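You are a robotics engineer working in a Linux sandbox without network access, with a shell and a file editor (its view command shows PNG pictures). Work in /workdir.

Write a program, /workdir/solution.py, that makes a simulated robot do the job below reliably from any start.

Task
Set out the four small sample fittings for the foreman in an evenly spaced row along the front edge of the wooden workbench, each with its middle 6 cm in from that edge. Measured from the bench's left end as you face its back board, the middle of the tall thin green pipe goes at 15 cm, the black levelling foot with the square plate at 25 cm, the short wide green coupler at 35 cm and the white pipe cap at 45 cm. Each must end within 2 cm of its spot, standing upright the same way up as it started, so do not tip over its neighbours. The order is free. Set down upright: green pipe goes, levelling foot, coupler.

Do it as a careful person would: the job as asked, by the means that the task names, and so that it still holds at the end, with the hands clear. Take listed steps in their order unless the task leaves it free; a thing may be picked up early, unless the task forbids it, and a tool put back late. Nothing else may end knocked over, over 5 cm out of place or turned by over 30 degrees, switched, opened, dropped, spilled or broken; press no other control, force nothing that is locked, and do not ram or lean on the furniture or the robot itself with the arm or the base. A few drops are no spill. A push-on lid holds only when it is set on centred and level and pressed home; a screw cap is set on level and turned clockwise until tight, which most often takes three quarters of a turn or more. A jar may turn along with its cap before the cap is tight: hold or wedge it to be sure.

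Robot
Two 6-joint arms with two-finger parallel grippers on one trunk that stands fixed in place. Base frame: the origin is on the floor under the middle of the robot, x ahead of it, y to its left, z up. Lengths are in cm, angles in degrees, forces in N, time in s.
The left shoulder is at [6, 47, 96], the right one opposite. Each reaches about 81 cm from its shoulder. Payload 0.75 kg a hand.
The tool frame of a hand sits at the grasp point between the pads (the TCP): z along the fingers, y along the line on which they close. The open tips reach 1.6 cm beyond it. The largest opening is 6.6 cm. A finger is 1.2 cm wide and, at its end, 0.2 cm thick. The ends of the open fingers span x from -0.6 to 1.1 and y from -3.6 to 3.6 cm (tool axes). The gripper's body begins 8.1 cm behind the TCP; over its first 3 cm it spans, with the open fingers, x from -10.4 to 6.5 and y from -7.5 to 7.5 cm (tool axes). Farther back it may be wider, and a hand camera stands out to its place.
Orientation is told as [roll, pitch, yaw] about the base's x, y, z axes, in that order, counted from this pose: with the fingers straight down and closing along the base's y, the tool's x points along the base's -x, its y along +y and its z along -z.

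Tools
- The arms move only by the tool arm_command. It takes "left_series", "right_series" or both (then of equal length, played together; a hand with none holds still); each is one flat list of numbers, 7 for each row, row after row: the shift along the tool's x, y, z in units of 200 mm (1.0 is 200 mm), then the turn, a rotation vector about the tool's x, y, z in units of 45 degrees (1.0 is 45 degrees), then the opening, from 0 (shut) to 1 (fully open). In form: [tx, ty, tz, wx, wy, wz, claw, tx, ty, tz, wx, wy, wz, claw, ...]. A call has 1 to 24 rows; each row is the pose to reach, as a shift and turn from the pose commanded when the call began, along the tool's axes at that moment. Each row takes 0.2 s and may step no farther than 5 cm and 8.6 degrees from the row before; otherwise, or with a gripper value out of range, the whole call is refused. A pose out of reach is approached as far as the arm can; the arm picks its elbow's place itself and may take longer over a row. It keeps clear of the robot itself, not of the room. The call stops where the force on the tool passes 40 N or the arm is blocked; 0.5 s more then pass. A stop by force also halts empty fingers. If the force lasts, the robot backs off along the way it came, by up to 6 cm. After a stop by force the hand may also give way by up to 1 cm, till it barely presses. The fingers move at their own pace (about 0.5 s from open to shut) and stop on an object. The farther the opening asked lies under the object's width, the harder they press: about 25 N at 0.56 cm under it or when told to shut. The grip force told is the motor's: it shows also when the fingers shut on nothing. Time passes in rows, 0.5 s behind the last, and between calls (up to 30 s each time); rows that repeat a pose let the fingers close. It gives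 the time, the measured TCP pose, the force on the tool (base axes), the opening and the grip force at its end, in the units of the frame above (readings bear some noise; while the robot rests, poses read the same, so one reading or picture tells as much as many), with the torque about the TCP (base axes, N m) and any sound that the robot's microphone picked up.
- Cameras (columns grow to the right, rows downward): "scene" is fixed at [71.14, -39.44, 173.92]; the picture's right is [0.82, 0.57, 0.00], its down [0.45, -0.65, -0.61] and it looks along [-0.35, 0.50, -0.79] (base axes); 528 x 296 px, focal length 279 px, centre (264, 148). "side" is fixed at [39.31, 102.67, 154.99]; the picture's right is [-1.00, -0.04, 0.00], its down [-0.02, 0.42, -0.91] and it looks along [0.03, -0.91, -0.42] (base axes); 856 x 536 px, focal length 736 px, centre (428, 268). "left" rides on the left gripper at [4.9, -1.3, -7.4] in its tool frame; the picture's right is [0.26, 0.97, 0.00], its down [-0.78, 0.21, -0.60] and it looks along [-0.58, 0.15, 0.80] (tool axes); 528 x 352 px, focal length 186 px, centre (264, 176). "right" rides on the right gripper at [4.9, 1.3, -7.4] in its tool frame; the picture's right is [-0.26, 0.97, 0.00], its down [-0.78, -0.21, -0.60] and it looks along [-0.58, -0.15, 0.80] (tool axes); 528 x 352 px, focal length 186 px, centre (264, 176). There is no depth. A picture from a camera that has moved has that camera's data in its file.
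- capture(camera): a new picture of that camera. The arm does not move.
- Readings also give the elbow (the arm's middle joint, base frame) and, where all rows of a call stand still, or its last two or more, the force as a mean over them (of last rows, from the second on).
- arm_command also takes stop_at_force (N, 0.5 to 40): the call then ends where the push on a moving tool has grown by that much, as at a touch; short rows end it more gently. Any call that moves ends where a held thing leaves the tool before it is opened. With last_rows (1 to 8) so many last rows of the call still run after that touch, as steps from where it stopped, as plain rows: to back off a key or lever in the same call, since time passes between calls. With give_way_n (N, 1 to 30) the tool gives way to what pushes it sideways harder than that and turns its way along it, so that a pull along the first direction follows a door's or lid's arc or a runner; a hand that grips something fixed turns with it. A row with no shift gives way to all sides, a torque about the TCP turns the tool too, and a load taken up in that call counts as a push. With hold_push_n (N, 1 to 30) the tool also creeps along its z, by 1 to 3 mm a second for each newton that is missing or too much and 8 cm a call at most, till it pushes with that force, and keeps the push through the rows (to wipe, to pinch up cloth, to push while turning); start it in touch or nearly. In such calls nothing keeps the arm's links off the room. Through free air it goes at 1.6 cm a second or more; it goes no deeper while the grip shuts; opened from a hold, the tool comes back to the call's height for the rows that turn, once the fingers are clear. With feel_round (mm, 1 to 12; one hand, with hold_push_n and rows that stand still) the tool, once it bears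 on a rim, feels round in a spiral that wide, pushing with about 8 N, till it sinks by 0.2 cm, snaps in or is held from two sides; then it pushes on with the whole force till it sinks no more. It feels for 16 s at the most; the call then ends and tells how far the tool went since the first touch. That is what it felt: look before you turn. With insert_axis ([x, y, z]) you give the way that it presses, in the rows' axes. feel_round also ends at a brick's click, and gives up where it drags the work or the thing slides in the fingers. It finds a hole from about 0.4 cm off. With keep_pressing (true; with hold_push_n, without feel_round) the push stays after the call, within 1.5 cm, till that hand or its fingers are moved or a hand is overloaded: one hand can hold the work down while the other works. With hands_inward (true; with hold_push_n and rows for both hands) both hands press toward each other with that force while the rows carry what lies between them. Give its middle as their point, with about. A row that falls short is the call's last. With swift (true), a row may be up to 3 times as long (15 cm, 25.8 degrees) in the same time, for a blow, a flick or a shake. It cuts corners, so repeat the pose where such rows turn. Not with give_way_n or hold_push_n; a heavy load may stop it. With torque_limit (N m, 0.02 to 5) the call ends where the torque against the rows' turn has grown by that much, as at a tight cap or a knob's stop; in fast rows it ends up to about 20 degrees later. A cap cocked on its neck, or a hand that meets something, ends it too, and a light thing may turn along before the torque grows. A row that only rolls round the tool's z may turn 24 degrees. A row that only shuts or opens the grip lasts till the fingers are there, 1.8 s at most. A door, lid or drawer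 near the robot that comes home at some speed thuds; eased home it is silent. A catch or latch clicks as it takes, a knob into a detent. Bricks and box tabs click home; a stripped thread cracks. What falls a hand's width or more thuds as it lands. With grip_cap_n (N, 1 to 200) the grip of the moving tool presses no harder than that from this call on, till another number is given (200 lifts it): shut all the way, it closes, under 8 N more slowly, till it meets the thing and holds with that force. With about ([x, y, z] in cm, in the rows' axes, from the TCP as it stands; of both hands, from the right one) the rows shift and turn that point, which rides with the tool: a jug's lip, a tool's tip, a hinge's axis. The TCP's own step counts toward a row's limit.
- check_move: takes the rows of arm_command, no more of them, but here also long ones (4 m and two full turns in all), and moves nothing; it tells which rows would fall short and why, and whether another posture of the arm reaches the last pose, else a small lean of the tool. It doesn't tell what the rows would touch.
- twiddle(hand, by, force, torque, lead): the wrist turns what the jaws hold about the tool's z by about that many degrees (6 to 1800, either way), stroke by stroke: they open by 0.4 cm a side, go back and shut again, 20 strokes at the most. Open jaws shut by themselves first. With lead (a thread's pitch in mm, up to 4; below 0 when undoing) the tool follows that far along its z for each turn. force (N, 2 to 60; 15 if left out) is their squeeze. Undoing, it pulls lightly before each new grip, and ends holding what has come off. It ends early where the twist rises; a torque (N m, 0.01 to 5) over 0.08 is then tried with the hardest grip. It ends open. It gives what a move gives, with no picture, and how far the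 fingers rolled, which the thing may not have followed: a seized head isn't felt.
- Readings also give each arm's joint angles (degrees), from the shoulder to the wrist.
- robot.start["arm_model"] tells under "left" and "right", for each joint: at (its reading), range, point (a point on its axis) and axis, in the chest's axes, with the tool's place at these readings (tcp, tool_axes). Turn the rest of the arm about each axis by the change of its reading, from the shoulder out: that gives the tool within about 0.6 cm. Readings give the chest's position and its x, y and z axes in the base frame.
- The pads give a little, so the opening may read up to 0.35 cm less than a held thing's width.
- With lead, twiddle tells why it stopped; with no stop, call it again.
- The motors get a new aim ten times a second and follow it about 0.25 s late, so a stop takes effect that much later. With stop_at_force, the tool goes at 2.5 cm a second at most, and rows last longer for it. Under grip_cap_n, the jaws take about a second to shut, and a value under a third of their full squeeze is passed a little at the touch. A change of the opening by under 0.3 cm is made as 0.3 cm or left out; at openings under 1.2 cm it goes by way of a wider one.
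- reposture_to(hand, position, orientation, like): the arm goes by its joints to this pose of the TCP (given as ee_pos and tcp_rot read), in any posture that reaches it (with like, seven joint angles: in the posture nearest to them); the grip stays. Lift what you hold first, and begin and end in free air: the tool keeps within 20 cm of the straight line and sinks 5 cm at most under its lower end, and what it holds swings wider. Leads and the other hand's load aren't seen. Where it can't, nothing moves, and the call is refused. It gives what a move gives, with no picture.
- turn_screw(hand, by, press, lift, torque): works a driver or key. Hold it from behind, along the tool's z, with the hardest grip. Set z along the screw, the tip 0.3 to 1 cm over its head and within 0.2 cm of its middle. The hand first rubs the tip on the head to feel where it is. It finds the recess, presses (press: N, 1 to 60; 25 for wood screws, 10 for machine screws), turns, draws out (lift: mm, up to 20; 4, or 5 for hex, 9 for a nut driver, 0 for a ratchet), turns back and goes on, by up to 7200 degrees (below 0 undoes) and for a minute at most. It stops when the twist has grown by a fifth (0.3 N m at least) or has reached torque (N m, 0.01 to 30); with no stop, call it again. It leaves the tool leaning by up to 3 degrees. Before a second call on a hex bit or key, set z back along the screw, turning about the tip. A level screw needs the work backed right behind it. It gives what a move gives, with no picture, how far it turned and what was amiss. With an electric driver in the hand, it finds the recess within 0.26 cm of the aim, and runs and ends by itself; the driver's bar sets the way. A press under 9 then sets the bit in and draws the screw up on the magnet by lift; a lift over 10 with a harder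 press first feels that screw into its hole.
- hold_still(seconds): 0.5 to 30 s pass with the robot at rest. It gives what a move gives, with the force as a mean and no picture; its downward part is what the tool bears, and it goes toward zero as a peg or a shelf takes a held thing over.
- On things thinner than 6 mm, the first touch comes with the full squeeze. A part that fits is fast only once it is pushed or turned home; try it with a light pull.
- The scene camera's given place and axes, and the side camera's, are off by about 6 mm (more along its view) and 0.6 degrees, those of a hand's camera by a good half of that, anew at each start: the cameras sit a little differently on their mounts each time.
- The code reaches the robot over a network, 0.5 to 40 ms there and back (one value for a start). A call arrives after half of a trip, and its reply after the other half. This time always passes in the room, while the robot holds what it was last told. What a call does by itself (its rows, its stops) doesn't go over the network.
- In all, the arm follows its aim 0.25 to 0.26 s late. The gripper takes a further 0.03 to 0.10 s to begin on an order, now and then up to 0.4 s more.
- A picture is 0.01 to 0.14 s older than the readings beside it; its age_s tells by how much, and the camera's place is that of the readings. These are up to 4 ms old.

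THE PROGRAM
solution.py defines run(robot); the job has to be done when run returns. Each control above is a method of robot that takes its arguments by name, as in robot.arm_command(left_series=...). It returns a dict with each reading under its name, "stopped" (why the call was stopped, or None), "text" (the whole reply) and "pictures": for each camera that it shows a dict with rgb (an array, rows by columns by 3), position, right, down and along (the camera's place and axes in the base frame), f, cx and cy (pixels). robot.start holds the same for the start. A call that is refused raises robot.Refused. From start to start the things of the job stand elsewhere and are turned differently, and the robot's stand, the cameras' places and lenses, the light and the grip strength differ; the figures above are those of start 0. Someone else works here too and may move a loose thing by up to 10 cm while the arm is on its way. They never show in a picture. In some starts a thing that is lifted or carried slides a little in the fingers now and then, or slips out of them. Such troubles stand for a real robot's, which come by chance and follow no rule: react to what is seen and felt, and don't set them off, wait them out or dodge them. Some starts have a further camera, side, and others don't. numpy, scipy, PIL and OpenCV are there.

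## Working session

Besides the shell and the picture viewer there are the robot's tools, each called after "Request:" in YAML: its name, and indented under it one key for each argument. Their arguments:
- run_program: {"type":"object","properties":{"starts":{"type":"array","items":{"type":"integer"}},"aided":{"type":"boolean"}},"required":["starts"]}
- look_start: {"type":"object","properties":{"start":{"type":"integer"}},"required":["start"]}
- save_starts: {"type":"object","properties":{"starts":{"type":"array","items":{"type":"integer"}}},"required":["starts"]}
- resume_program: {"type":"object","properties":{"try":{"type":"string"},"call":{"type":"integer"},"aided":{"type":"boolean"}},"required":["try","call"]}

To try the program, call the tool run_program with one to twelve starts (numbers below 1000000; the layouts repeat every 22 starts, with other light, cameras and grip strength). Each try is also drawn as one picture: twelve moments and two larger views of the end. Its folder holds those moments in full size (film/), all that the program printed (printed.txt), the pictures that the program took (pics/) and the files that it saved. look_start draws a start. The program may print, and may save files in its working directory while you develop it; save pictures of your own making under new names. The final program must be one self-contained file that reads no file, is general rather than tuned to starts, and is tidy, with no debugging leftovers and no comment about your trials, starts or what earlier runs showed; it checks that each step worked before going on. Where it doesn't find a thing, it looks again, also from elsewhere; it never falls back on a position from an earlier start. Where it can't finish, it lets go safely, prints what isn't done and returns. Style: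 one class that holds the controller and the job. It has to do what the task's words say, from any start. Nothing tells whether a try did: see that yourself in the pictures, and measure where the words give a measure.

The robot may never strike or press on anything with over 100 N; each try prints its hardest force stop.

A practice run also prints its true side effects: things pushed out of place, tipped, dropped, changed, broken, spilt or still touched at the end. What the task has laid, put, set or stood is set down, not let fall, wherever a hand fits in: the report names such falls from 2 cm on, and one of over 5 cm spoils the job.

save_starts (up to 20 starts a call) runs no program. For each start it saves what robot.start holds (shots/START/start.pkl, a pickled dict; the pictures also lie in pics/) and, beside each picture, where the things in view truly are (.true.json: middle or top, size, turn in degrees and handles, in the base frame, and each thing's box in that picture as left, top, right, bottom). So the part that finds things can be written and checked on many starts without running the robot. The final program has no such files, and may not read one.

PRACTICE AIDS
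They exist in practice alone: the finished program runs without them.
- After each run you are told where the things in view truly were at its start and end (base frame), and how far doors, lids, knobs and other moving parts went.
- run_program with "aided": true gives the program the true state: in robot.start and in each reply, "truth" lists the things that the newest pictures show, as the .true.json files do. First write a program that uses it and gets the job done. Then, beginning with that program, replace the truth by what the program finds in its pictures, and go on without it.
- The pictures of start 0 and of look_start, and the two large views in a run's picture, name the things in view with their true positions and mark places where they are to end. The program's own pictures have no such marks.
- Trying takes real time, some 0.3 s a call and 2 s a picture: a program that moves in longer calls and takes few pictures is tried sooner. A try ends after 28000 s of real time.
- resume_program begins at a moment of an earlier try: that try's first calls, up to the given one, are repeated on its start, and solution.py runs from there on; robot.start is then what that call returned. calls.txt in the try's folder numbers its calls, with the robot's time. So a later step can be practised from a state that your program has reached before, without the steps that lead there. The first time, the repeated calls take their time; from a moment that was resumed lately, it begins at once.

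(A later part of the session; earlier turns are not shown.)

```bash
cd /workdir && ls -la . src runs && wc -l src/*.py && cat src/a_vision.py
```

```text
.:
total 104
drwxr-xr-x  8 agent agent  4096 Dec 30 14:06 .
drwxr-xr-x 22 root  root   4096 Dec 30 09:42 ..
-rw-r--r--  1 agent agent  1148 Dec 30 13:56 colst.py
-rw-r--r--  1 agent agent  1208 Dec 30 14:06 dev.py
-rw-r--r--  1 agent agent  1250 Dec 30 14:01 fing.py
-rw-r--r--  1 agent agent  2138 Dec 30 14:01 fing2.py
-rw-r--r--  1 agent agent  1509 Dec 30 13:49 gview.py
-rw-r--r--  1 agent agent  1590 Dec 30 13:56 lag.py
-rw-r--r--  1 agent agent   540 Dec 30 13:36 mont.py
-rw-r--r--  1 agent agent   655 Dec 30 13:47 ortho.py
drwxr-xr-x  2 agent agent  4096 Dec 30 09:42 pics
drwxr-xr-x  7 agent agent  4096 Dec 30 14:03 runs
drwxr-xr-x 62 agent agent  4096 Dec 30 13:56 shots
-rw-r--r--  1 agent agent 25299 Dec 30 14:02 solution.py
drwxr-xr-x  2 agent agent  4096 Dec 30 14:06 src
drwxr-xr-x  3 agent agent  4096 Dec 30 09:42 start0
-rw-r--r--  1 agent agent   854 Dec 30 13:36 survey.py
-rw-r--r--  1 agent agent   759 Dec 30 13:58 tv.py
-rw-r--r--  1 agent agent  1622 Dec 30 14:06 tv2.py
drwxr-xr-x  2 agent agent  4096 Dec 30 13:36 v

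runs:
total 28
drwxr-xr-x 7 agent agent 4096 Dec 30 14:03 .
drwxr-xr-x 8 agent agent 4096 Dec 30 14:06 ..
drwxr-xr-x 3 agent agent 4096 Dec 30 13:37 003_start19
drwxr-xr-x 4 agent agent 4096 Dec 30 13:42 004_start0
drwxr-xr-x 4 agent agent 4096 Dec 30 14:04 006_start1
drwxr-xr-x 4 agent agent 4096 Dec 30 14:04 006_start13
drwxr-xr-x 4 agent agent 4096 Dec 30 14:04 006_start59

src:
total 48
drwxr-xr-x 2 agent agent  4096 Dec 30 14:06 .
drwxr-xr-x 8 agent agent  4096 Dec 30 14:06 ..
-rw-r--r-- 1 agent agent 16412 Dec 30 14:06 a_vision.py
-rw-r--r-- 1 agent agent  3949 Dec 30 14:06 b_arm.py
-rw-r--r-- 1 agent agent  4666 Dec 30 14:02 c_ctrl.py
-rw-r--r-- 1 agent agent  3440 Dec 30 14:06 d_see.py
-rw-r--r-- 1 agent agent  1945 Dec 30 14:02 x_exp2.py
  352 src/a_vision.py
   92 src/b_arm.py
   92 src/c_ctrl.py
   65 src/d_see.py
   29 src/x_exp2.py
  630 total
"""Sets four sample fittings out in a row along the front edge of a workbench.

Lengths are in cm and angles in degrees. The fixed cameras map the bench and the
fittings; the hand's camera places the tool in that map before it takes or sets
anything. All are fitted the same way: model outlines are drawn onto colour edges.
"""
from copy import copy
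from types import SimpleNamespace

import cv2
import numpy as np
from scipy.ndimage import gaussian_filter, maximum_filter
from scipy.spatial.transform import Rotation

UP = np.array([0.0, 0.0, 1.0])
FINGERS_DOWN = np.diag([-1.0, 1.0, -1.0])
BENCH_HEIGHT = 90.0
FULL_OPENING = 6.6
ROW_INSET = 6.0


# ---------------------------------------------------------------- geometry

def pose(t, R=np.eye(3)):
    return SimpleNamespace(t=np.array(t, float), R=np.array(R, float))


def place(frame, points):
    return np.asarray(points) @ frame.R.T + frame.t


def compose(a, b):
    return pose(place(a, b.t), a.R @ b.R)


def inverse(a):
    return pose(-a.R.T @ a.t, a.R.T)


def turn(vector):
    return Rotation.from_rotvec(vector, degrees=True).as_matrix()


def turn_vector(R):
    return Rotation.from_matrix(R).as_rotvec(degrees=True)


def heading(v):
    return np.degrees(np.arctan2(v[1], v[0]))


def ramp(value, zero, one):
    return np.clip((value - zero) / (one - zero), 0, 1)


def grid(xs, ys):
    return np.stack(np.meshgrid(xs, ys, indexing="ij"), -1).reshape(-1, 2)


def lathe(*rings, sides=24):
    """Corners of a convex turned solid, from its (radius, height) rings."""
    a = np.arange(sides) * 2 * np.pi / sides
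    return np.vstack([np.c_[r * np.cos(a), r * np.sin(a), np.full(sides, z)] for r, z in rings])


def box(xs, ys, zs):
    return np.array([[x, y, z] for x in xs for y in ys for z in zs], float)


# ---------------------------------------------------------------- models

# along: place in the row; waist: radius where the fingers take it; outline: (radius, height) rings.
FITTINGS = {
    "green pipe": SimpleNamespace(
        along=15.0, colour="green", radius=1.2, waist=1.2, height=9.0,
        outline=[(1.2, 0.0), (1.2, 3.0), (1.2, 6.0), (1.2, 9.0)],
        parts=[lathe((1.2, 0.0), (1.2, 9.0))]),
    "levelling foot": SimpleNamespace(
        along=25.0, colour="black", radius=4.25, waist=2.5, height=7.5,
        outline=[(3.0, 0.3), (0.7, 3.5), (2.5, 7.5)],
        parts=[box((-3, 3), (-3, 3), (0, 0.3)), lathe((0.7, 0.3), (0.7, 6.7), sides=12),
               lathe((2.5, 6.7), (2.5, 7.5))]),
    "green coupler": SimpleNamespace(
        along=35.0, colour="green", radius=1.75, waist=1.75, height=4.2,
        outline=[(1.75, 0.0), (1.75, 2.1), (1.75, 4.2)],
        parts=[lathe((1.75, 0.0), (1.75, 4.2))]),
    "pipe cap": SimpleNamespace(
        along=45.0, colour="white", radius=2.6, waist=2.6, height=3.6,
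        outline=[(2.6, 0.0), (2.6, 1.5), (2.6, 2.9)],
        parts=[lathe((2.6, 0.0), (2.6, 2.9), (1.9, 3.6))]),
}

# Standard deviations (x, y, z, turns about x, y, z) by which a fit may move a thing.
FIXED = (1e-3,) * 6
FIXED_CAMERA = (0.6, 0.6, 0.6, 0.5, 0.5, 0.5)
HAND_CAMERA = (1.0, 1.0, 1.0, 3.0, 3.0, 3.0)
CAMERA_MOUNT = (0.6, 0.6, 0.6, 0.35, 0.35, 0.35)
STANDING = (0.2, 0.2, 1e-3, 1e-3, 1e-3, 5.0)
FREE_ON_BENCH = (5.0, 5.0, 1e-3, 1e-3, 1e-3, 20.0)


def body(name, t, R=np.eye(3)):
    """A fitting with the middle of its base at t."""
    return SimpleNamespace(**vars(pose(t, R)), **vars(FITTINGS[name]), name=name)


# ---------------------------------------------------------------- pictures

def project(view, points):
    """Pixels and depths of points."""
    c = (points - view.t) @ view.R
    return view.centre + view.f * c[..., :2] / np.maximum(c[..., 2:], 0.3), c[..., 2]


def sample(image, pixels, outside=np.nan):
    shape = pixels.shape[:-1]
    flat = np.clip(pixels.reshape(-1, 2), -1e4, 1e4).astype(np.float32)
    padded = np.resize(flat, (-(-len(flat) // 1024) or 1, 1024, 2))
    values = cv2.remap(image, padded, None, cv2.INTER_LINEAR, borderValue=(outside,) * 4)
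    return values.reshape(-1, *image.shape[2:])[:len(flat)].reshape(shape + image.shape[2:])


def make_view(picture, camera):
    """A picture with its colours told relative to the wood's, so that light and cast drop out."""
    rgb = cv2.GaussianBlur(picture["rgb"].astype(np.float32), (0, 0), 0.6) + 4
    view = SimpleNamespace(t=camera.t, R=camera.R, f=picture["f"], rough=False,
                           centre=np.array([picture["cx"], picture["cy"]]) - 0.5,
                           cover=np.full(rgb.shape[:2], 1e3, np.float32))
    spots = grid(np.arange(30, 75, 1.0), np.arange(-55, 30, 1.0))
    seen = sample(rgb, project(view, np.c_[spots, np.full(len(spots), BENCH_HEIGHT)])[0])
    seen = seen[(seen[:, 0] > 90) & (seen[:, 1] > 1.04 * seen[:, 2]) & (seen[:, 0] > 0.97 * seen[:, 1])
                & (seen[:, 2] > 0.4 * seen[:, 0])]
    if len(seen) < 30:
        seen = np.array([[215.0, 186.0, 143.0]])
    wood = np.median(seen[seen[:, 0] >= np.percentile(seen[:, 0], 35)], axis=0)
    view.rgb = (rgb / wood).astype(np.float32)
    r, g, b = np.moveaxis(view.rgb, -1, 0)
    pale = np.clip(259 / wood[2], 1.15, 1.4) - 1
    woody = (ramp(g / r, 1.25, 1.12) * ramp(g / r, 0.72, 0.82) * ramp(b / r, 1.35, 1.15))
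    view.colours = {
        "green": ramp(g / r, 1.2, 1.6) * ramp(g / b, 0.85, 1.05),
        "black": ramp(r, 0.65, 0.38) * ramp(g / r, 1.6, 1.35) * ramp(g / r, 0.6, 0.8),
        "white": (ramp(b / r, 1 + 0.15 * pale, 1 + 0.7 * pale) * ramp(g, 0.5, 0.75)
                  * ramp(g / r, 1.5, 1.3) * ramp(g / r, 0.85, 0.95) * ramp(b / g, 1.65, 1.45)),
        "wood": woody * ramp(r, 0.35, 1.0),
    }
    view.colours = {name: image.astype(np.float32) for name, image in view.colours.items()}
    return view


def draw_cover(view, cover, solid, margin):
    """Enters a convex solid in a depth picture of what hides the bench."""
    pixels, depth = project(view, solid)
    if depth.max() > 0.5:
        hull = cv2.convexHull(np.clip(pixels, -1e4, 1e4).round().astype(np.int32))
        mask = np.zeros(cover.shape, np.uint8)
        cv2.fillConvexPoly(mask, hull, 1)
        cv2.polylines(mask, [hull], True, 1, 2 * int(np.ceil(margin)) + 1)
        np.minimum(cover, max(depth.mean(), 0), out=cover, where=mask > 0)


def hidden(view, cover, points):
    pixels, depth = project(view, points)
    return (depth < 1) | (sample(cover, pixels, 0) < depth)


def cover_with(view, things):
    cover = view.cover.copy()
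    for thing in things:
        for part in thing.parts:
            draw_cover(view, cover, place(thing, part), 1)
    return cover


def grazing(view, outside):
    """From just outside an edge, the bench's side is too thin to part its top from the wood below."""
    return 0.0 < outside / (view.t[2] - BENCH_HEIGHT) < 0.14


def outline(view, thing):
    """Points of a thing's silhouette, in its own axes, and their outward normals in the picture."""
    if thing.colour == "wood":
        steps = np.arange(0.5, 75, 0.75)[:, None]
        lens = place(inverse(thing), view.t)
        points = np.vstack([steps[:0 if grazing(view, -lens[0]) else None] * [0, -1, 0],
                            steps[:0 if grazing(view, lens[1]) else 70] * [1, 0, 0]])
        along = np.where(points[:, :1] == 0, [0, -0.1, 0], [-0.1, 0, 0])
        d = project(view, place(thing, points + along))[0] - project(view, place(thing, points))[0]
        return points, np.c_[-d[:, 1], d[:, 0]] / np.linalg.norm(d, axis=1, keepdims=True).clip(1e-6)
    pixels = [np.clip(project(view, place(thing, part))[0], -1e4, 1e4).astype(np.float32)
              for part in thing.parts]
    hulls = [cv2.convexHull(p, returnPoints=False)[:, 0] for p in pixels]
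    points, normals = [], []
    for part, uv, hull in zip(thing.parts, pixels, hulls):
        ring = np.r_[hull, hull[0]]
        sides = np.diff(uv[ring], axis=0)
        run = np.r_[0, np.cumsum(np.linalg.norm(sides, axis=1))]
        at = np.linspace(0, run[-1], int(np.clip(run[-1] / 2, 16, 80)), endpoint=False)
        side = np.searchsorted(run, at, side="right").clip(1, len(sides)) - 1
        own = np.c_[tuple(np.interp(at, run, c) for c in part[ring].T)]
        out = np.c_[sides[side, 1], -sides[side, 0]] / np.diff(run)[side, None].clip(1e-6)
        free = np.ones(len(own), bool)
        for other, other_hull in zip(pixels, hulls):
            if other is not uv:
                probes = project(view, place(thing, own))[0] + 1.5 * out
                free &= [cv2.pointPolygonTest(other[other_hull], tuple(p), False) < 0 for p in probes]
        points.append(own[free])
        normals.append(out[free])
    return np.vstack(points), np.vstack(normals)


def find_edges(view, cover, thing, reach):
    """Looks up to reach pixels across the thing's outline for the edge of its colour."""
    points, normals = outline(view, thing)
    total = len(points)
    shown = ~hidden(view, cover, place(thing, points))
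    points, normals = points[shown], normals[shown]
    offsets = np.arange(-reach - 2, reach + 2.1, 0.5)
    start = project(view, place(thing, points))[0]
    line = start[:, None] + offsets[:, None] * normals[:, None]
    rgb, colour = sample(view.rgb, line), sample(view.colours[thing.colour], line)
    contrast = np.nan_to_num(np.linalg.norm(rgb[:, 6:-2] - rgb[:, 2:-6], axis=2))
    fall = np.nan_to_num(colour[:, :-8] - colour[:, 8:])
    offsets = offsets[4:-4]
    best = np.argmax(contrast * fall.clip(0, 0.6) * np.exp(-0.5 * (offsets / reach) ** 2), axis=1)
    rows = np.arange(len(points))
    found = (fall[rows, best] > 0.22) & (contrast[rows, best] > 0.06)
    near = np.abs(offsets - offsets[best, None]) <= 1.5
    weight = (contrast - 0.6 * contrast[rows, best, None]).clip(0) * near + 1e-9
    shift = (weight * offsets).sum(1) / weight.sum(1)
    return SimpleNamespace(view=view, thing=thing, points=points[found], normals=normals[found],
                           pixels=(start + shift[:, None] * normals)[found],
                           shown=len(points) / max(total, 1), count=len(points),
                           hits=int(np.sum(found & (np.abs(shift) < 1.5))))


def fit(views, things, slack, reaches, others=()):
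    """Moves cameras and things till the outlines lie on the edges, and returns the last edges.

    slack holds (camera or thing, deviations) for each that may move; reaches are
    the widths of the search in pixels, round by round; others only stand in the way.
    """
    index = {id(item): slice(6 * i, 6 * i + 6) for i, (item, _) in enumerate(slack)}
    priors = [pose(item.t, item.R) for item, _ in slack]
    stiffness = 1 / np.concatenate([sigma for _, sigma in slack]) ** 2
    covers = [[cover_with(view, [o for o in (*things, *others) if o is not thing and o.colour != "wood"])
               for thing in things] for view in views]
    for view, row in zip(views, covers):
        if view.rough:
            swivel(view, things, row)
            view.rough = False
    for reach in (*reaches, None):
        edges = [find_edges(view, cover, thing, reach or 3)
                 for view, row in zip(views, covers) for thing, cover in zip(things, row)]
        if reach is None:
            return edges
        for _ in range(3):
            drift = np.concatenate([np.r_[item.t - prior.t, turn_vector(item.R @ prior.R.T)]
                                    for (item, _), prior in zip(slack, priors)])
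            normal, pull = np.diag(stiffness), -stiffness * drift
            for e in edges:
                world = place(e.thing, e.points)
                pixels, depth = project(e.view, world)
                miss = np.sum((pixels - e.pixels) * e.normals, axis=1)
                lean = np.sum((pixels - e.view.centre) * e.normals, axis=1)
                slope = np.c_[e.normals * e.view.f, -lean] / depth[:, None] @ e.view.R.T
                J = np.zeros((len(world), len(stiffness)))
                for item, sign in ((e.thing, 1), (e.view, -1)):
                    if id(item) in index:
                        J[:, index[id(item)]] = sign * np.c_[slope, np.radians(np.cross(world - item.t, slope))]
                weight = min(1.0, 25 / max(len(world), 1)) / (1 + (miss / (0.25 * reach)) ** 2)
                normal += J.T @ (weight[:, None] * J)
                pull -= J.T @ (weight * miss)
            step = np.linalg.solve(normal, pull)
            for item, _ in slack:
                change = step[index[id(item)]]
                item.t, item.R = item.t + change[:3], turn(change[3:]) @ item.R


def support(edges, thing):
    """The share of a thing's visible outline that lies on edges, and how much of it is visible."""
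    own = [e for e in edges if e.thing is thing]
    return sum(e.hits for e in own) / max(sum(e.count for e in own), 1), sum(e.shown for e in own)


def template(view, name, bases):
    """For a fitting stood at each base: points that look inside its outline, and just outside."""
    shape = FITTINGS[name]
    away = (bases - view.t) * [1, 1, 0]
    away /= np.linalg.norm(away, axis=1, keepdims=True).clip(1e-6)
    axes = np.stack([away, np.cross(UP, away), np.broadcast_to(UP, away.shape)], 1)
    high, top = shape.outline[-1]
    inner = [(k * r * np.cos(a), k * r * np.sin(a), z) for r, z in shape.outline
             for k, a in ((0.65, 1.57), (0.65, -1.57), (0.75, 3.14), (0.7, 2.3), (0.7, -2.3))]
    outer = [((r + 0.8) * np.cos(a), (r + 0.8) * np.sin(a), z)
             for r, z, middle in ((shape.radius, 0, np.pi), (high + 0.3, top, 0))
             for a in middle + np.linspace(-1.57, 1.57, 7)]
    outer += [(0, side * (shape.radius + 0.8), z) for _, z in shape.outline[1:-1] for side in (-1, 1)]
    return [bases[:, None] + np.array(points) @ axes for points in (inner, outer)]


def match(view, cover, colour, inner, outer):
    """How much more of the colour lies inside each template than round it, and the share seen."""
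    means, shares = [], []
    for points in (inner, outer):
        shown = ~hidden(view, cover, points)
        values = sample(view.colours[colour], project(view, points)[0], 0)
        means.append((values * shown).sum(1) / shown.sum(1).clip(1))
        shares.append(shown.mean(1))
    return means[0] - means[1], np.minimum(*shares)


def swivel(view, things, covers):
    """Turns a hand's view about its lens till the fittings, the near ones first, fall on their colours."""
    steps = grid(*[np.arange(-8, 8.1, 0.8)] * 2)
    turns = turn(steps @ view.R[:, :2].T)
    total = -2e-5 * np.sum(steps ** 2, axis=1)
    for thing, cover in zip(things, covers):
        if thing.colour != "wood":
            points = [(p - view.t) @ turns + view.t for p in template(view, thing.name, thing.t[None])]
            score, share = match(view, cover, thing.colour, *points)
            total += score * share / np.linalg.norm(thing.t - view.t)
    view.R = turns[np.argmax(total)] @ view.R


def find_bench_edge(view, things, outward):
    """The first long edge of the wood beyond the fittings: its distance that way, or None."""
    places = np.array([thing.t for thing in things])
    along = np.cross(UP, outward)
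    first = (places @ along).max() + 2
    lengths = np.arange(first - 45, first, 0.5) if outward[1] else np.arange(0, 50, 0.5) + (places @ along).min()
    depths = np.arange(0, 45, 0.3) + (places @ outward).max()
    cover = cover_with(view, things)
    best = None
    for slant in np.radians(np.arange(-10, 10.1, 1.0)):
        bent = depths[:, None] + np.tan(slant) * (lengths - (first if outward[1] else lengths[0]))
        points = bent[..., None] * outward + lengths[:, None] * along + BENCH_HEIGHT * UP
        wood = sample(view.colours["wood"], project(view, points)[0])
        wood[hidden(view, cover, points)] = np.nan
        drop = wood[:-3] - wood[3:]
        seen = np.isfinite(drop).sum(1)
        share = np.sum((drop > 0.17) & (wood[:-3] > 0.5), axis=1) / seen.clip(1) * (seen >= 12)
        if share.max() > 0.65:
            i = np.argmax(share > 0.65)
            i += np.argmax(share[i:i + 4])
            middle = bent[i, np.isfinite(drop[i])].mean() + 0.45
            strength = np.nansum(drop[i].clip(0, 0.5))
            if best is None or middle < best[0] - 1.5 or (middle < best[0] + 1.5 and strength > best[1]):
                best = middle, strength
    if best is None or grazing(view, view.t @ outward - best[0]):
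        return None
    return best[0]
```

```bash
cd /workdir && cat src/b_arm.py src/c_ctrl.py src/d_see.py
```

```text
# ---------------------------------------------------------------- the robot's shape

JOINTS = [0, 1, 3, 4, 5, 6]
JOINT_FRICTION = np.array([0.22, 1.1, 0.45, 0.25, 0.3, 0.25])
JOINT_SAG = np.array([0.0, -0.6, 0.2, 0.0, -0.6, 0.0])
WRIST_LENGTH = 20.0


def finger_solids(opening):
    gap = opening / 2 + 0.18
    finger = np.vstack([box((-0.58, 0.7), (gap, gap + 0.24), (1.6,)),
                        box((-1.75, 2.2), (gap, gap + 2.7), (-5.0,))])
    return [finger, finger * [1, -1, 1]]


def knuckle_solids(opening):
    knuckle = np.vstack([box((-1.8, 2.0), (opening / 2 + 0.2, opening / 2 + 3.1), (-3.2,)),
                         box((-2.2, 2.5), (opening / 2 + 0.1, opening / 2 + 3.4), (-4.5, -8.1))])
    return [knuckle, knuckle * [1, -1, 1]]


def hand_solids(opening):
    """Fingers, their knuckles, the rail, the camera, the block in front and the wrist, in tool axes."""
    return finger_solids(opening) + knuckle_solids(opening) + [
        box((-2.8, 2.8), (-7.5, 7.5), (-8.1, -11.0)),
        box((2.8, 6.5), (-2.8, 2.8), (-6.4, -9.5)),
        box((-10.6, -2.8), (-2.6, 2.6), (-8.1, -13.5)),
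        box((-3.5, 3.5), (-3.5, 3.5), (-11.0, -23.0))]


def tool_pose(point, yaw, tilt):
    """The fingers lean by tilt from straight down toward the heading yaw, and close level."""
    return pose(point, turn(yaw * UP) @ turn([0, -tilt, 0]) @ FINGERS_DOWN)


def backed(tool, distance):
    return pose(tool.t - distance * tool.R[:, 2], tool.R)


def raised(tool, height):
    return pose(tool.t + height * UP, tool.R)


def forward(arm, angles):
    """The tool's pose at these joint angles, with a point on each joint's axis and that axis."""
    frame, points, axes = arm.chest, [], []
    for point, axis, R in zip(arm.points, arm.axes, turn(arm.axes * (angles - arm.zero)[:, None])):
        points.append(place(frame, point))
        axes.append(frame.R @ axis)
        frame = compose(frame, pose(point - R @ point, R))
    return compose(frame, arm.tcp), np.array(points), np.array(axes)


def solve(arm, target, angles):
    """The joint angles, near the given ones, that put the tool at the target."""
    for _ in range(30):
        tool, points, axes = forward(arm, angles)
        miss = np.r_[target.t - tool.t, 0.3 * turn_vector(target.R @ tool.R.T)]
        if np.abs(miss).max() < 0.005:
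            break
        J = np.c_[np.radians(np.cross(axes, tool.t - points)), 0.3 * axes].T
        step = np.linalg.solve(J.T @ J + 1e-4 * np.eye(6), J.T @ miss)
        angles = np.clip(angles + step * min(1, 15 / np.abs(step).max()), *arm.limits)
    return angles


def arm_solids(arm, angles, tool):
    points = forward(arm, angles)[1]
    joints = [points[1] - 8 * UP, points[1], points[2], points[4]]
    knots = np.vstack([np.linspace(a, b, 4, endpoint=False) for a, b in zip(joints, joints[1:])] + [joints[-1]])
    cube = box(*[(-4.5, 4.5)] * 3) @ turn(heading(points[4] - points[1]) * UP).T
    return ([np.vstack([a + cube, b + cube]) for a, b in zip(knots, knots[1:])]
            + [place(tool, solid) for solid in hand_solids(arm.opening)])


def sweep(arm, start, end, step):
    """Poses from start to end, round the shoulder, at most step apart and easing in and out."""
    a, b = start.t - arm.shoulder, end.t - arm.shoulder
    swing = heading(b) - heading(a)
    polar = np.array([[np.hypot(*v[:2]), heading(v), v[2]] for v in (a, b)])
    spin = turn_vector(turn(-swing * UP) @ end.R @ start.R.T)
    length = max(np.linalg.norm(b - a), 0.45 * np.linalg.norm(spin), 0.5 * abs(swing))
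    count = int(np.ceil(1.3 * length / step + 1e-6))
    poses = []
    for k in np.arange(1, count + 1) / count:
        k -= 0.3 * np.sin(2 * np.pi * k) / (2 * np.pi)
        radius, angle, height = polar[0] + k * (polar[1] - polar[0])
        poses.append(pose(arm.shoulder + turn(angle * UP) @ [radius, 0, height],
                          turn(k * swing * UP) @ turn(k * spin) @ start.R))
    return poses


class FittingRow:
    """The controller of both arms, and the job."""

    def __init__(self, robot):
        self.robot = robot
        self.reading = robot.start
        self.arms = [self.make_arm(side) for side in ("left", "right")]
        self.cameras = {name: self.camera_pose(picture) for name, picture in robot.start["pictures"].items()
                        if name not in ("left", "right")}
        self.bench = None
        self.things = {}

    # ------------------------------------------------------------ moving

    @staticmethod
    def camera_pose(picture):
        axes = np.array([picture["right"], picture["down"], picture["along"]]).T
        return pose(picture["position"], Rotation.from_matrix(axes).as_matrix())

    def make_arm(self, side):
        model = self.reading["arm_model"][side]
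        axes = np.array(model["axis"])[JOINTS]
        arm = SimpleNamespace(
            side=side, chest=pose(self.reading["chest position"], np.transpose(self.reading["chest axes"])),
            points=np.array(model["point"])[JOINTS], axes=axes / np.linalg.norm(axes, axis=1, keepdims=True),
            zero=np.array(model["at"])[JOINTS], limits=np.array(model["range"])[JOINTS].T,
            tcp=pose(model["tcp"], Rotation.from_matrix(np.transpose(model["tool_axes"])).as_matrix()),
            sag=JOINT_SAG.copy(), way=np.zeros(6), opening=FULL_OPENING, offset=pose([0, 0, 0]),
            mount=None)
        arm.shoulder = place(arm.chest, arm.points[1])
        arm.length = np.linalg.norm(arm.points[[2, 4]] - arm.points[[1, 2]], axis=1).sum()
        arm.aim = self.read_tool(arm)
        arm.mount = compose(inverse(arm.aim), self.camera_pose(self.reading["pictures"][side]))
        return arm

    def read_tool(self, arm):
        R = Rotation.from_euler("xyz", self.reading[arm.side + "_tcp_rot"], degrees=True).as_matrix()
        return pose(self.reading[arm.side + "_ee_pos"], R @ FINGERS_DOWN)

    def tool(self, arm):
        """Where the tool is in the map: its reading, corrected by its camera's last fix."""
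        return compose(self.read_tool(arm), arm.offset)

    def angles(self, arm):
        return solve(arm, self.read_tool(arm), np.array(self.reading[arm.side + "_joint angles"])[JOINTS])

    def send(self, arm, aims, openings):
        """Plays poses as rows, split where a step is too long; False if the call was stopped."""
        rows, last = [], arm.aim
        for aim, opening in zip(aims, openings):
            spin = turn_vector(aim.R @ last.R.T)
            count = int(max(np.linalg.norm(aim.t - last.t) / 4.8, np.linalg.norm(spin) / 8.3)) + 1
            rows += [(pose(last.t + k * (aim.t - last.t), turn(k * spin) @ last.R), opening)
                     for k in np.arange(1, count + 1) / count]
            last = aim
        for first in range(0, len(rows), 24):
            series = []
            for aim, opening in rows[first:first + 24]:
                step = compose(inverse(arm.aim), aim)
                series += [*step.t / 20, *turn_vector(step.R) / 45, opening / FULL_OPENING]
            self.reading = self.robot.arm_command(**{arm.side + "_series": [float(v) for v in series]})
            arm.aim, arm.opening = aim, opening
            if self.reading["stopped"]:
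                arm.aim, arm.way = forward(arm, self.angles(arm) + arm.sag)[0], np.zeros(6)
                return False
        return True

    def move(self, arm, *targets, step=3.5, within=None):
        """Moves through poses of the map; with within, corrects the end till it is that near.

        Each joint is aimed past its goal by its sag and, in the way it runs, by its friction.
        """
        for _ in range(4):
            angles, start, aims = self.angles(arm), self.tool(arm), []
            for target in targets:
                for point in sweep(arm, start, target, step):
                    before, angles = angles, solve(arm, compose(point, inverse(arm.offset)), angles)
                    arm.way = np.where(np.abs(angles - before) > 0.04, np.sign(angles - before), arm.way)
                    aims.append(forward(arm, angles + arm.sag + JOINT_FRICTION * arm.way)[0])
                start = target
            if not self.send(arm, aims, [arm.opening] * len(aims)):
                return False
            arm.sag = np.clip(arm.sag + angles - self.angles(arm), JOINT_SAG - 2.5, JOINT_SAG + 2.5)
            targets = targets[-1:]
            if within is None or np.linalg.norm(self.tool(arm).t - start.t) <= within:
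                break
        return True

    def set_fingers(self, arm, *openings):
        return self.send(arm, [arm.aim] * len(openings), openings)

    # ------------------------------------------------------------ seeing

    def calibrate_mount(self, arm):
        """Finds where the hand's camera truly sits, from the open fingers in its picture."""
        picture = self.robot.start["pictures"][arm.side]
        view = make_view(picture, self.camera_pose(picture))
        view.t, view.R = arm.mount.t, arm.mount.R
        rows, columns = view.cover.shape
        view.cover[3 * rows // 4:] = view.cover[:, :columns // 8] = view.cover[:, -columns // 8:] = 0
        fingers = SimpleNamespace(**vars(pose([0, 0, 0])), colour="black", parts=finger_solids(FULL_OPENING))
        if support(fit([view], [fingers], [(view, CAMERA_MOUNT)], (25, 14, 7, 3)), fingers)[0] > 0.45:
            arm.mount = pose(view.t, view.R)

    def fixed_views(self):
        solids = [solid for arm in self.arms for solid in arm_solids(arm, self.angles(arm), self.tool(arm))]
        views = []
        for name, camera in self.cameras.items():
            view = make_view(self.robot.capture(camera=name)["pictures"][name], camera)
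            for solid in solids:
                draw_cover(view, view.cover, solid, view.f / 100)
            views.append(view)
        return views

    def hand_view(self, arm):
        tool = self.tool(arm)
        view = make_view(self.robot.capture(camera=arm.side)["pictures"][arm.side], compose(tool, arm.mount))
        for solid in finger_solids(arm.opening) + knuckle_solids(arm.opening):
            draw_cover(view, view.cover, place(tool, solid), 4)
        view.cover[view.cover < 100] = 0
        view.rough = True
        return view

    def search(self, name, views, blur=0.0):
        """Looks for a standing fitting anywhere in reach, and enters it in the map if it is found."""
        self.things.pop(name, None)
        others = list(self.things.values())
        xs, ys = np.arange(22, 85, 0.5), np.arange(-70, 50, 0.5)
        bases = np.c_[grid(xs, ys), np.full(len(xs) * len(ys), BENCH_HEIGHT)]
        total, weight = np.zeros(len(bases)), np.full(len(bases), 0.3)
        for view in views:
            score, share = match(view, cover_with(view, others), FITTINGS[name].colour, *template(view, name, bases))
            score = (score * share).reshape(len(xs), len(ys))
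            total += (0.7 * maximum_filter(score, 1 + 4 * blur) + 0.3 * gaussian_filter(score, 2 * blur)).ravel()
            weight += share
        total /= weight
        for other in others:
            total[np.linalg.norm(bases - other.t, axis=1) < other.waist + FITTINGS[name].waist - 0.5] = 0
        best = 0.5, None
        for _ in range(3):
            base = bases[np.argmax(total)]
            if total.max() < 0.2 or best[0] > 0.7:
                break
            total[np.linalg.norm(bases - base, axis=1) < 3] = 0
            for yaw in (0, 30, 60) if name == "levelling foot" else (0,):
                thing = body(name, base, turn(yaw * UP))
                trials = [copy(view) for view in views]
                slack = [(thing, FREE_ON_BENCH)] + [(view, FIXED_CAMERA) for view in trials if blur]
                edges = fit(trials, [thing], slack, (10, 6, 4, 3) if blur else (6, 4, 3), others)
                share, seen = support(edges, thing)
                if seen > 0.3 and share > best[0]:
                    best = share, thing
        if best[1] is not None:
            self.things[name] = best[1]
        return best[1] is not None
```

```bash
cd /workdir && cat dev.py tv2.py survey.py src/x_exp2.py mont.py
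```

```text
import pickle, numpy as np, cv2, time, types, sys
np.set_printoptions(precision=2,suppress=True,linewidth=200)
def load(parts):
    m=types.ModuleType('sol'); exec(compile(''.join(open('/workdir/src/'+p).read() for p in parts),'all','exec'),m.__dict__); return m
TN={'green pipe':'pipe stub','levelling foot':'levelling foot','green coupler':'pipe coupler','pipe cap':'pipe cap'}
CORNER=[(40,30),(35,10),(35,15),(35,15),(30,10),(35,15),(40,20),(35,20),(35,15),(30,15),(35,15),(35,15),(35,25),(35,15),(40,30),(40,30),(35,15),(30,15),(35,15),(30,10),(30,15),(35,10)]
class Fake:
    def __init__(s,start): s.start=start; s.pics=dict(start['pictures'])
    def capture(s,camera): return {'pictures':{camera:s.pics[camera]}}
def draw(S,view,rgb,things,edges=(),k=1):
    im=cv2.resize(rgb[:,:,::-1],None,fx=k,fy=k,interpolation=cv2.INTER_CUBIC)
    c=cv2.resize((view.cover<500).astype('u1'),im.shape[1::-1],interpolation=0)
    cv2.drawContours(im,cv2.findContours(c,cv2.RETR_LIST,cv2.CHAIN_APPROX_NONE)[0],-1,(255,128,0),1)
    for t in things:
        P=S.place(t,S.outline(view,t)[0]); uv,z=S.project(view,P)
        for u in (uv[z>1]+.5)*k: cv2.circle(im,(int(u[0]),int(u[1])),1,(0,0,255),-1)
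    return im
from dev import *
from survey import truth
S=load(['a_vision.py','b_arm.py','c_ctrl.py','d_see.py'])
cams=sys.argv[1].split(','); E=[]
for s in map(int,sys.argv[2:]) if sys.argv[2:] else range(60):
    d=pickle.load(open(f'shots/{s}/start.pkl','rb')); T=truth(s); t0=time.time()
    j=S.FittingRow(Fake(d)); j.cameras={c:j.cameras[c] for c in cams}
    V=j.fixed_views()
    for n in ('levelling foot','green pipe','green coupler','pipe cap'): j.search(n,V,1)
    th=list(j.things.values())
    e=S.fit(V,th,[(v,S.FIXED_CAMERA) for v in V]+[(t,S.FREE_ON_BENCH) for t in th],(10,6,4,3))
    fr=[S.find_bench_edge(v,th,np.array([-1.,0,0])) for v in V]; le=[S.find_bench_edge(v,th,np.array([0,1.,0])) for v in V]
    C=np.array(CORNER[s%22]); msg=f'{s} front {[None if f is None else round(float(-f-C[0]),1) for f in fr]} left {[None if f is None else round(float(f-C[1]),1) for f in le]}'
    fr=[f for f in fr if f is not None]; le=[f for f in le if f is not None]
    bad=len(th)<4 or not fr or not le
    if fr and le:
        b=S.SimpleNamespace(**vars(S.pose([-np.mean(fr),np.mean(le),90])),colour='wood')
        e=S.fit(V,th+[b],[(v,S.FIXED_CAMERA) for v in V]+[(t,S.FREE_ON_BENCH) for t in th+[b]],(8,5,3,3))
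        for t in th:
            err=S.place(S.inverse(b),t.t)[:2]-(np.array(T[TN[t.name]]['centre'][:2])-C); E.append(err); sup=S.support(e,t)
            msg+=f' {t.name[-4:]} {err} {sup[0]:.2f}'; bad|=np.abs(err).max()>.6 or sup[0]<.6
    if bad: print(msg,list(j.things) if len(th)<4 else '',flush=True)
E=np.array(E); print('mean',E.mean(0),'std',E.std(0),'max',np.abs(E).max(0),'time',time.time()-t0)
import pickle, json, glob, numpy as np
NAMES=['pipe stub','levelling foot','pipe coupler','pipe cap']
def truth(s):
    T={}
    for f in glob.glob(f'shots/{s}/pics/*.true.json'):
        for t in json.load(open(f))['things']:
            if 'size' in t or t['name'] not in T: T[t['name']]=t
    return T
if __name__=='__main__':
  for s in range(40):
    d=pickle.load(open(f'shots/{s}/start.pkl','rb'))
    T=truth(s)
    print(s, 'S' if 'side' in d['pictures'] else '-', 'L',np.round(d['left_ee_pos']),'R',np.round(d['right_ee_pos']), 'sc',np.round(d['pictures']['scene']['position']), round(d['pictures']['scene']['f']), ' | '.join(f"{n.split()[-1]} {T[n]['centre'][:2]}" for n in NAMES if n in T), {tuple(T[n]['size']+T[n]['foot_top_z']) for n in NAMES if n in T}-{(2.4,2.4,9.0,90,99),(6,6,7.5,90,97.5),(3.5,3.5,4.2,90,94.2),(5.2,5.2,3.6,90,93.6)})

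import pickle
def run(robot):
    j=FittingRow(robot); log=[]
    C={0:(40,30),1:(35,10),13:(35,15),59:(40,30)}
    T={t['name']:np.array(t['centre']) for t in robot.start['truth'] if 'centre' in t}
    key={63.4:0,44.3:1,56.4:13,50.7:59}[T['pipe stub'][0]]; cx,cy=C[key]
    def go(arm,*t,**k):
        j.move(arm,*t,**k); e=j.tool(arm)
        print(arm.side,'t',j.reading['time_s'],'err',np.round(e.t-t[-1].t,2),np.round(turn_vector(e.R@t[-1].R.T),1),'sag',np.round(arm.sag,1),j.reading['stopped'])
    def snap(arm,tag):
        r=robot.capture(camera=arm.side); log.append(dict(tag=tag,side=arm.side,pic=r['pictures'][arm.side],reading={k:v for k,v in j.reading.items() if k!='pictures'},opening=arm.opening))
    def park(arm):
        az=60*np.sign(arm.shoulder[1]); go(arm,tool_pose(arm.shoulder+turn(az*UP)@[26,0,14],az,0))
    for arm in j.arms: park(arm)
    fixed={c:robot.capture(camera=c)['pictures'][c] for c in j.cameras}; parked={k:v for k,v in j.reading.items() if k!='pictures'}
    for arm,views in zip(j.arms,([((cx+3,cy-6,118),0,10),((cx+3,cy-2,114),-50,15),((cx+8,cy-6,114),-70,10)],[((cx+3,cy-40,118),0,10),((cx+3,cy-48,114),40,15),((cx+8,cy-48,114),70,10)])):
        for p,yaw,tilt in views:
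            go(arm,tool_pose(p,yaw,tilt)); snap(arm,f'{yaw} {tilt}')
            if yaw in(0,-50,40):
                j.set_fingers(arm,0,0,0); snap(arm,f'{yaw} {tilt} shut'); j.set_fingers(arm,6.6,6.6,6.6)
        for nm in (['pipe stub'] if arm.side=='left' else ['pipe coupler','pipe cap','levelling foot']):
            c=T[nm]; g=tool_pose([c[0],c[1],2*c[2]-91.5],heading(c-arm.shoulder),42 if arm.side=='left' else 32)
            top=backed(g,12); top.t[2]=108
            go(arm,top); snap(arm,nm+' top')
            for b in (9,5): go(arm,backed(g,b)); go(arm,backed(g,b)); snap(arm,f'{nm} {b}')
            go(arm,top)
        park(arm)
    pickle.dump((log,fixed,parked,T,(cx,cy),robot.start),open('log.pkl','wb'))
import sys, pickle, numpy as np, cv2
cam=sys.argv[1]; ids=list(map(int,sys.argv[3:]))
ims=[]
for s in ids:
    d=pickle.load(open(f'shots/{s}/start.pkl','rb'))
    if cam not in d['pictures']: continue
    im=d['pictures'][cam]['rgb'][:,:,::-1].copy()
    im=cv2.resize(im,(528,int(im.shape[0]*528/im.shape[1])),interpolation=cv2.INTER_AREA)
    cv2.putText(im,str(s),(5,20),0,0.7,(0,255,255),2); ims.append(im)
while len(ims)%3: ims.append(ims[0]*0)
cv2.imwrite(sys.argv[2],np.vstack([np.hstack(ims[i:i+3]) for i in range(0,len(ims),3)]))
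```

```bash
cd /workdir && ls v runs/006_start1 runs/006_start1/pics | head -80; cat runs/006_start1/printed.txt | head -60
```

```text
runs/006_start1:
calls.txt
film
film.png
log.pkl
pics
printed.txt
solution.py

runs/006_start1/pics:
000_left.json
000_left.png
000_right.json
000_right.png
000_scene.json
000_scene.png
000_side.json
000_side.png
006_scene.json
006_scene.png
007_side.json
007_side.png
011_left.json
011_left.png
013_left.json
013_left.png
017_left.json
017_left.png
019_left.json
019_left.png
022_left.json
022_left.png
025_left.json
025_left.png
028_left.json
028_left.png
031_left.json
031_left.png
036_right.json
036_right.png
039_right.json
039_right.png
042_right.json
042_right.png
045_right.json
045_right.png
048_right.json
048_right.png
051_right.json
051_right.png
054_right.json
054_right.png
057_right.json
057_right.png
061_right.json
061_right.png
064_right.json
064_right.png
068_right.json
068_right.png
071_right.json
071_right.png
074_right.json
074_right.png
078_right.json
078_right.png

v:
m1.png
m2.png
left t 6.4 err [-0.28  0.12 -0.64] [-0.9 -1.  -0.2] sag [ 1.7 -0.6 -1.  -1.3  0.3  1.7] None
right t 10.7 err [-0.05 -0.    0.11] [-0.1 -0.9 -0.1] sag [ 0.6 -0.3  0.1 -0.7 -0.4  0.5] None
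left t 17.4 err [-2.84  2.22 -4.36] [-1.4 -1.1  1. ] sag [ 0.2 -1.3 -2.1  0.1  1.5 -0.2] None
left t 23.0 err [-0.53  0.45  2.01] [-1.4 -0.9 -0.5] sag [ 0.1 -0.1 -0.1 -0.2  0.1  0.1] None
left t 27.4 err [-1.82  2.08 -1.67] [-4.5 -3.9  0.4] sag [ 0.1 -1.2  2.6 -0.3 -0.8 -0.1] None
left t 29.2 err [-0.79  0.73 -0.76] [ 0.6  0.5 -0.3] sag [ 0.1  0.3 -0.2 -0.6 -0.2  0.3] None
left t 30.1 err [-0.21 -0.06 -0.4 ] [ 0.6  0.1 -0.4] sag [-0.2  0.1 -0.6 -0.3 -0.2  0.3] None
left t 30.9 err [ 0.11 -0.01  0.18] [-0.6 -0.1  0.6] sag [-0.2  0.2 -0.6 -0.1  0.2 -0.5] None
left t 31.8 err [-0.06  0.05 -0.04] [ 0.4  0.1 -0.1] sag [-0.2  0.2 -0.4  0.2 -0.3 -0.5] None
left t 32.5 err [ 0.14 -0.1  -0.06] [-0.3 -0.1 -0.1] sag [-0.1 -0.  -0.3 -0.2  0.1 -0.1] None
left t 33.8 err [0.29 0.36 0.21] [-0.1 -0.2  0.5] sag [ 0.4  0.2 -0.3 -0.1  0.1 -0.2] None
left t 39.2 err [ 0.23  0.21 -0.73] [-1.5 -0.  -0.6] sag [ 0.8 -1.  -0.6 -0.9  0.3  0.7] None
right t 43.1 err [ 0.19  0.23 -0.49] [-0.7  0.1 -0. ] sag [ 0.2 -0.7 -0.3 -0.1  0.1  0.1] None
right t 48.5 err [-0.26 -0.09  0.59] [ 0.7 -0.6 -0.3] sag [ 0.5  0.  -0.1 -0.6 -0.2  0.1] None
right t 53.2 err [ 0.23  0.07 -0.53] [-0.4  0.8  0. ] sag [ 0.4 -0.8 -0.  -0.4 -0.2 -0. ] None
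right t 56.0 err [-0.05  0.22 -0.21] [0.  0.4 0.5] sag [ 0.2 -1.  -0.  -0.7 -0.4  0.4] None
right t 57.1 err [-0.06 -0.22  0.21] [-0.3 -0.  -0.2] sag [ 0.3 -0.7  0.  -0.2 -0.7  0.1] None
right t 57.8 err [ 0.02  0.25 -0.17] [ 0.  -0.3  0.1] sag [-0.  -0.8 -0.4  0.   0.  -0.3] None
right t 58.7 err [ 0.18 -0.03  0.17] [0.3 0.1 0.2] sag [ 0.2 -1.   0.4 -0.7 -0.6  0.5] None
right t 59.4 err [ 0.04  0.1  -0.04] [ 0.  -0.1  0.1] sag [ 0.1 -1.1  0.4 -0.7 -0.4  0.4] None
right t 61.0 err [-0.11 -0.04  0.09] [-0.2 -0.1 -0. ] sag [ 0.  -0.8  0.2 -0.5 -0.4  0.3] None
right t 62.7 err [ 0.17 -0.1   0.45] [ 0.5 -0.4 -0.4] sag [ 0.3 -0.7  0.7 -0.6 -0.4  0.1] None
right t 64.0 err [-0.14  0.11 -0.82] [-0.9  0.3  0.4] sag [-0.1 -1.3  0.1  0.3  0.1 -0.2] None
right t 64.7 err [ 0.01 -0.04  0.18] [ 0.4 -0.2 -0.1] sag [-0.  -1.  -0.  -0.   0.2 -0.2] None
right t 65.6 err [ 0.12 -0.08 -0.03] [0.  0.1 0.2] sag [ 0.2 -1.2  0.3 -0.5  0.   0.5] None
right t 66.4 err [ 0.03 -0.08  0.14] [-0.1 -0.2  0.2] sag [ 0.3 -1.1  0.3 -0.5 -0.   0.9] None
right t 67.9 err [-0.29  0.25  0.29] [-0.1  0.1 -0.2] sag [-0.3 -0.8  0.6  0.1 -0.7 -0.2] None
right t 69.4 err [-0.01 -0.1   0.17] [ 0.6 -0.3 -0.2] sag [-0.1 -0.4  0.2 -0.1 -0.1 -0.2] None
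right t 70.3 err [ 0.14  0.05 -0.38] [-0.6  0.2  0.2] sag [-0.1 -1.   0.4  0.1 -0.2 -0. ] None
right t 71.0 err [-0.22 -0.01  0.14] [ 0.3 -0.3 -0.2] sag [-0.4 -0.4 -0.2  0.4  0.2 -0.6] None
right t 72.0 err [ 0.09 -0.09 -0.28] [-0.2  0.3 -0.3] sag [-0.2 -0.8 -0.2  0.5  0.1 -0.8] None
right t 72.8 err [-0.13  0.01  0.24] [ 0.2 -0.2  0.6] sag [-0.2 -0.4 -0.3 -0.1  0.2  0.1] None
right t 74.1 err [ 0.11 -0.    0.24] [-0.3 -0.3 -0.4] sag [-0.4 -0.5  0.3  0.8 -0.3 -0.7] None
right t 78.7 err [ 0.04  0.21 -0.38] [ 1.1 -1.3  0.8] sag [ 0.6 -0.3 -0.6 -0.9  0.1  0.9] None
```

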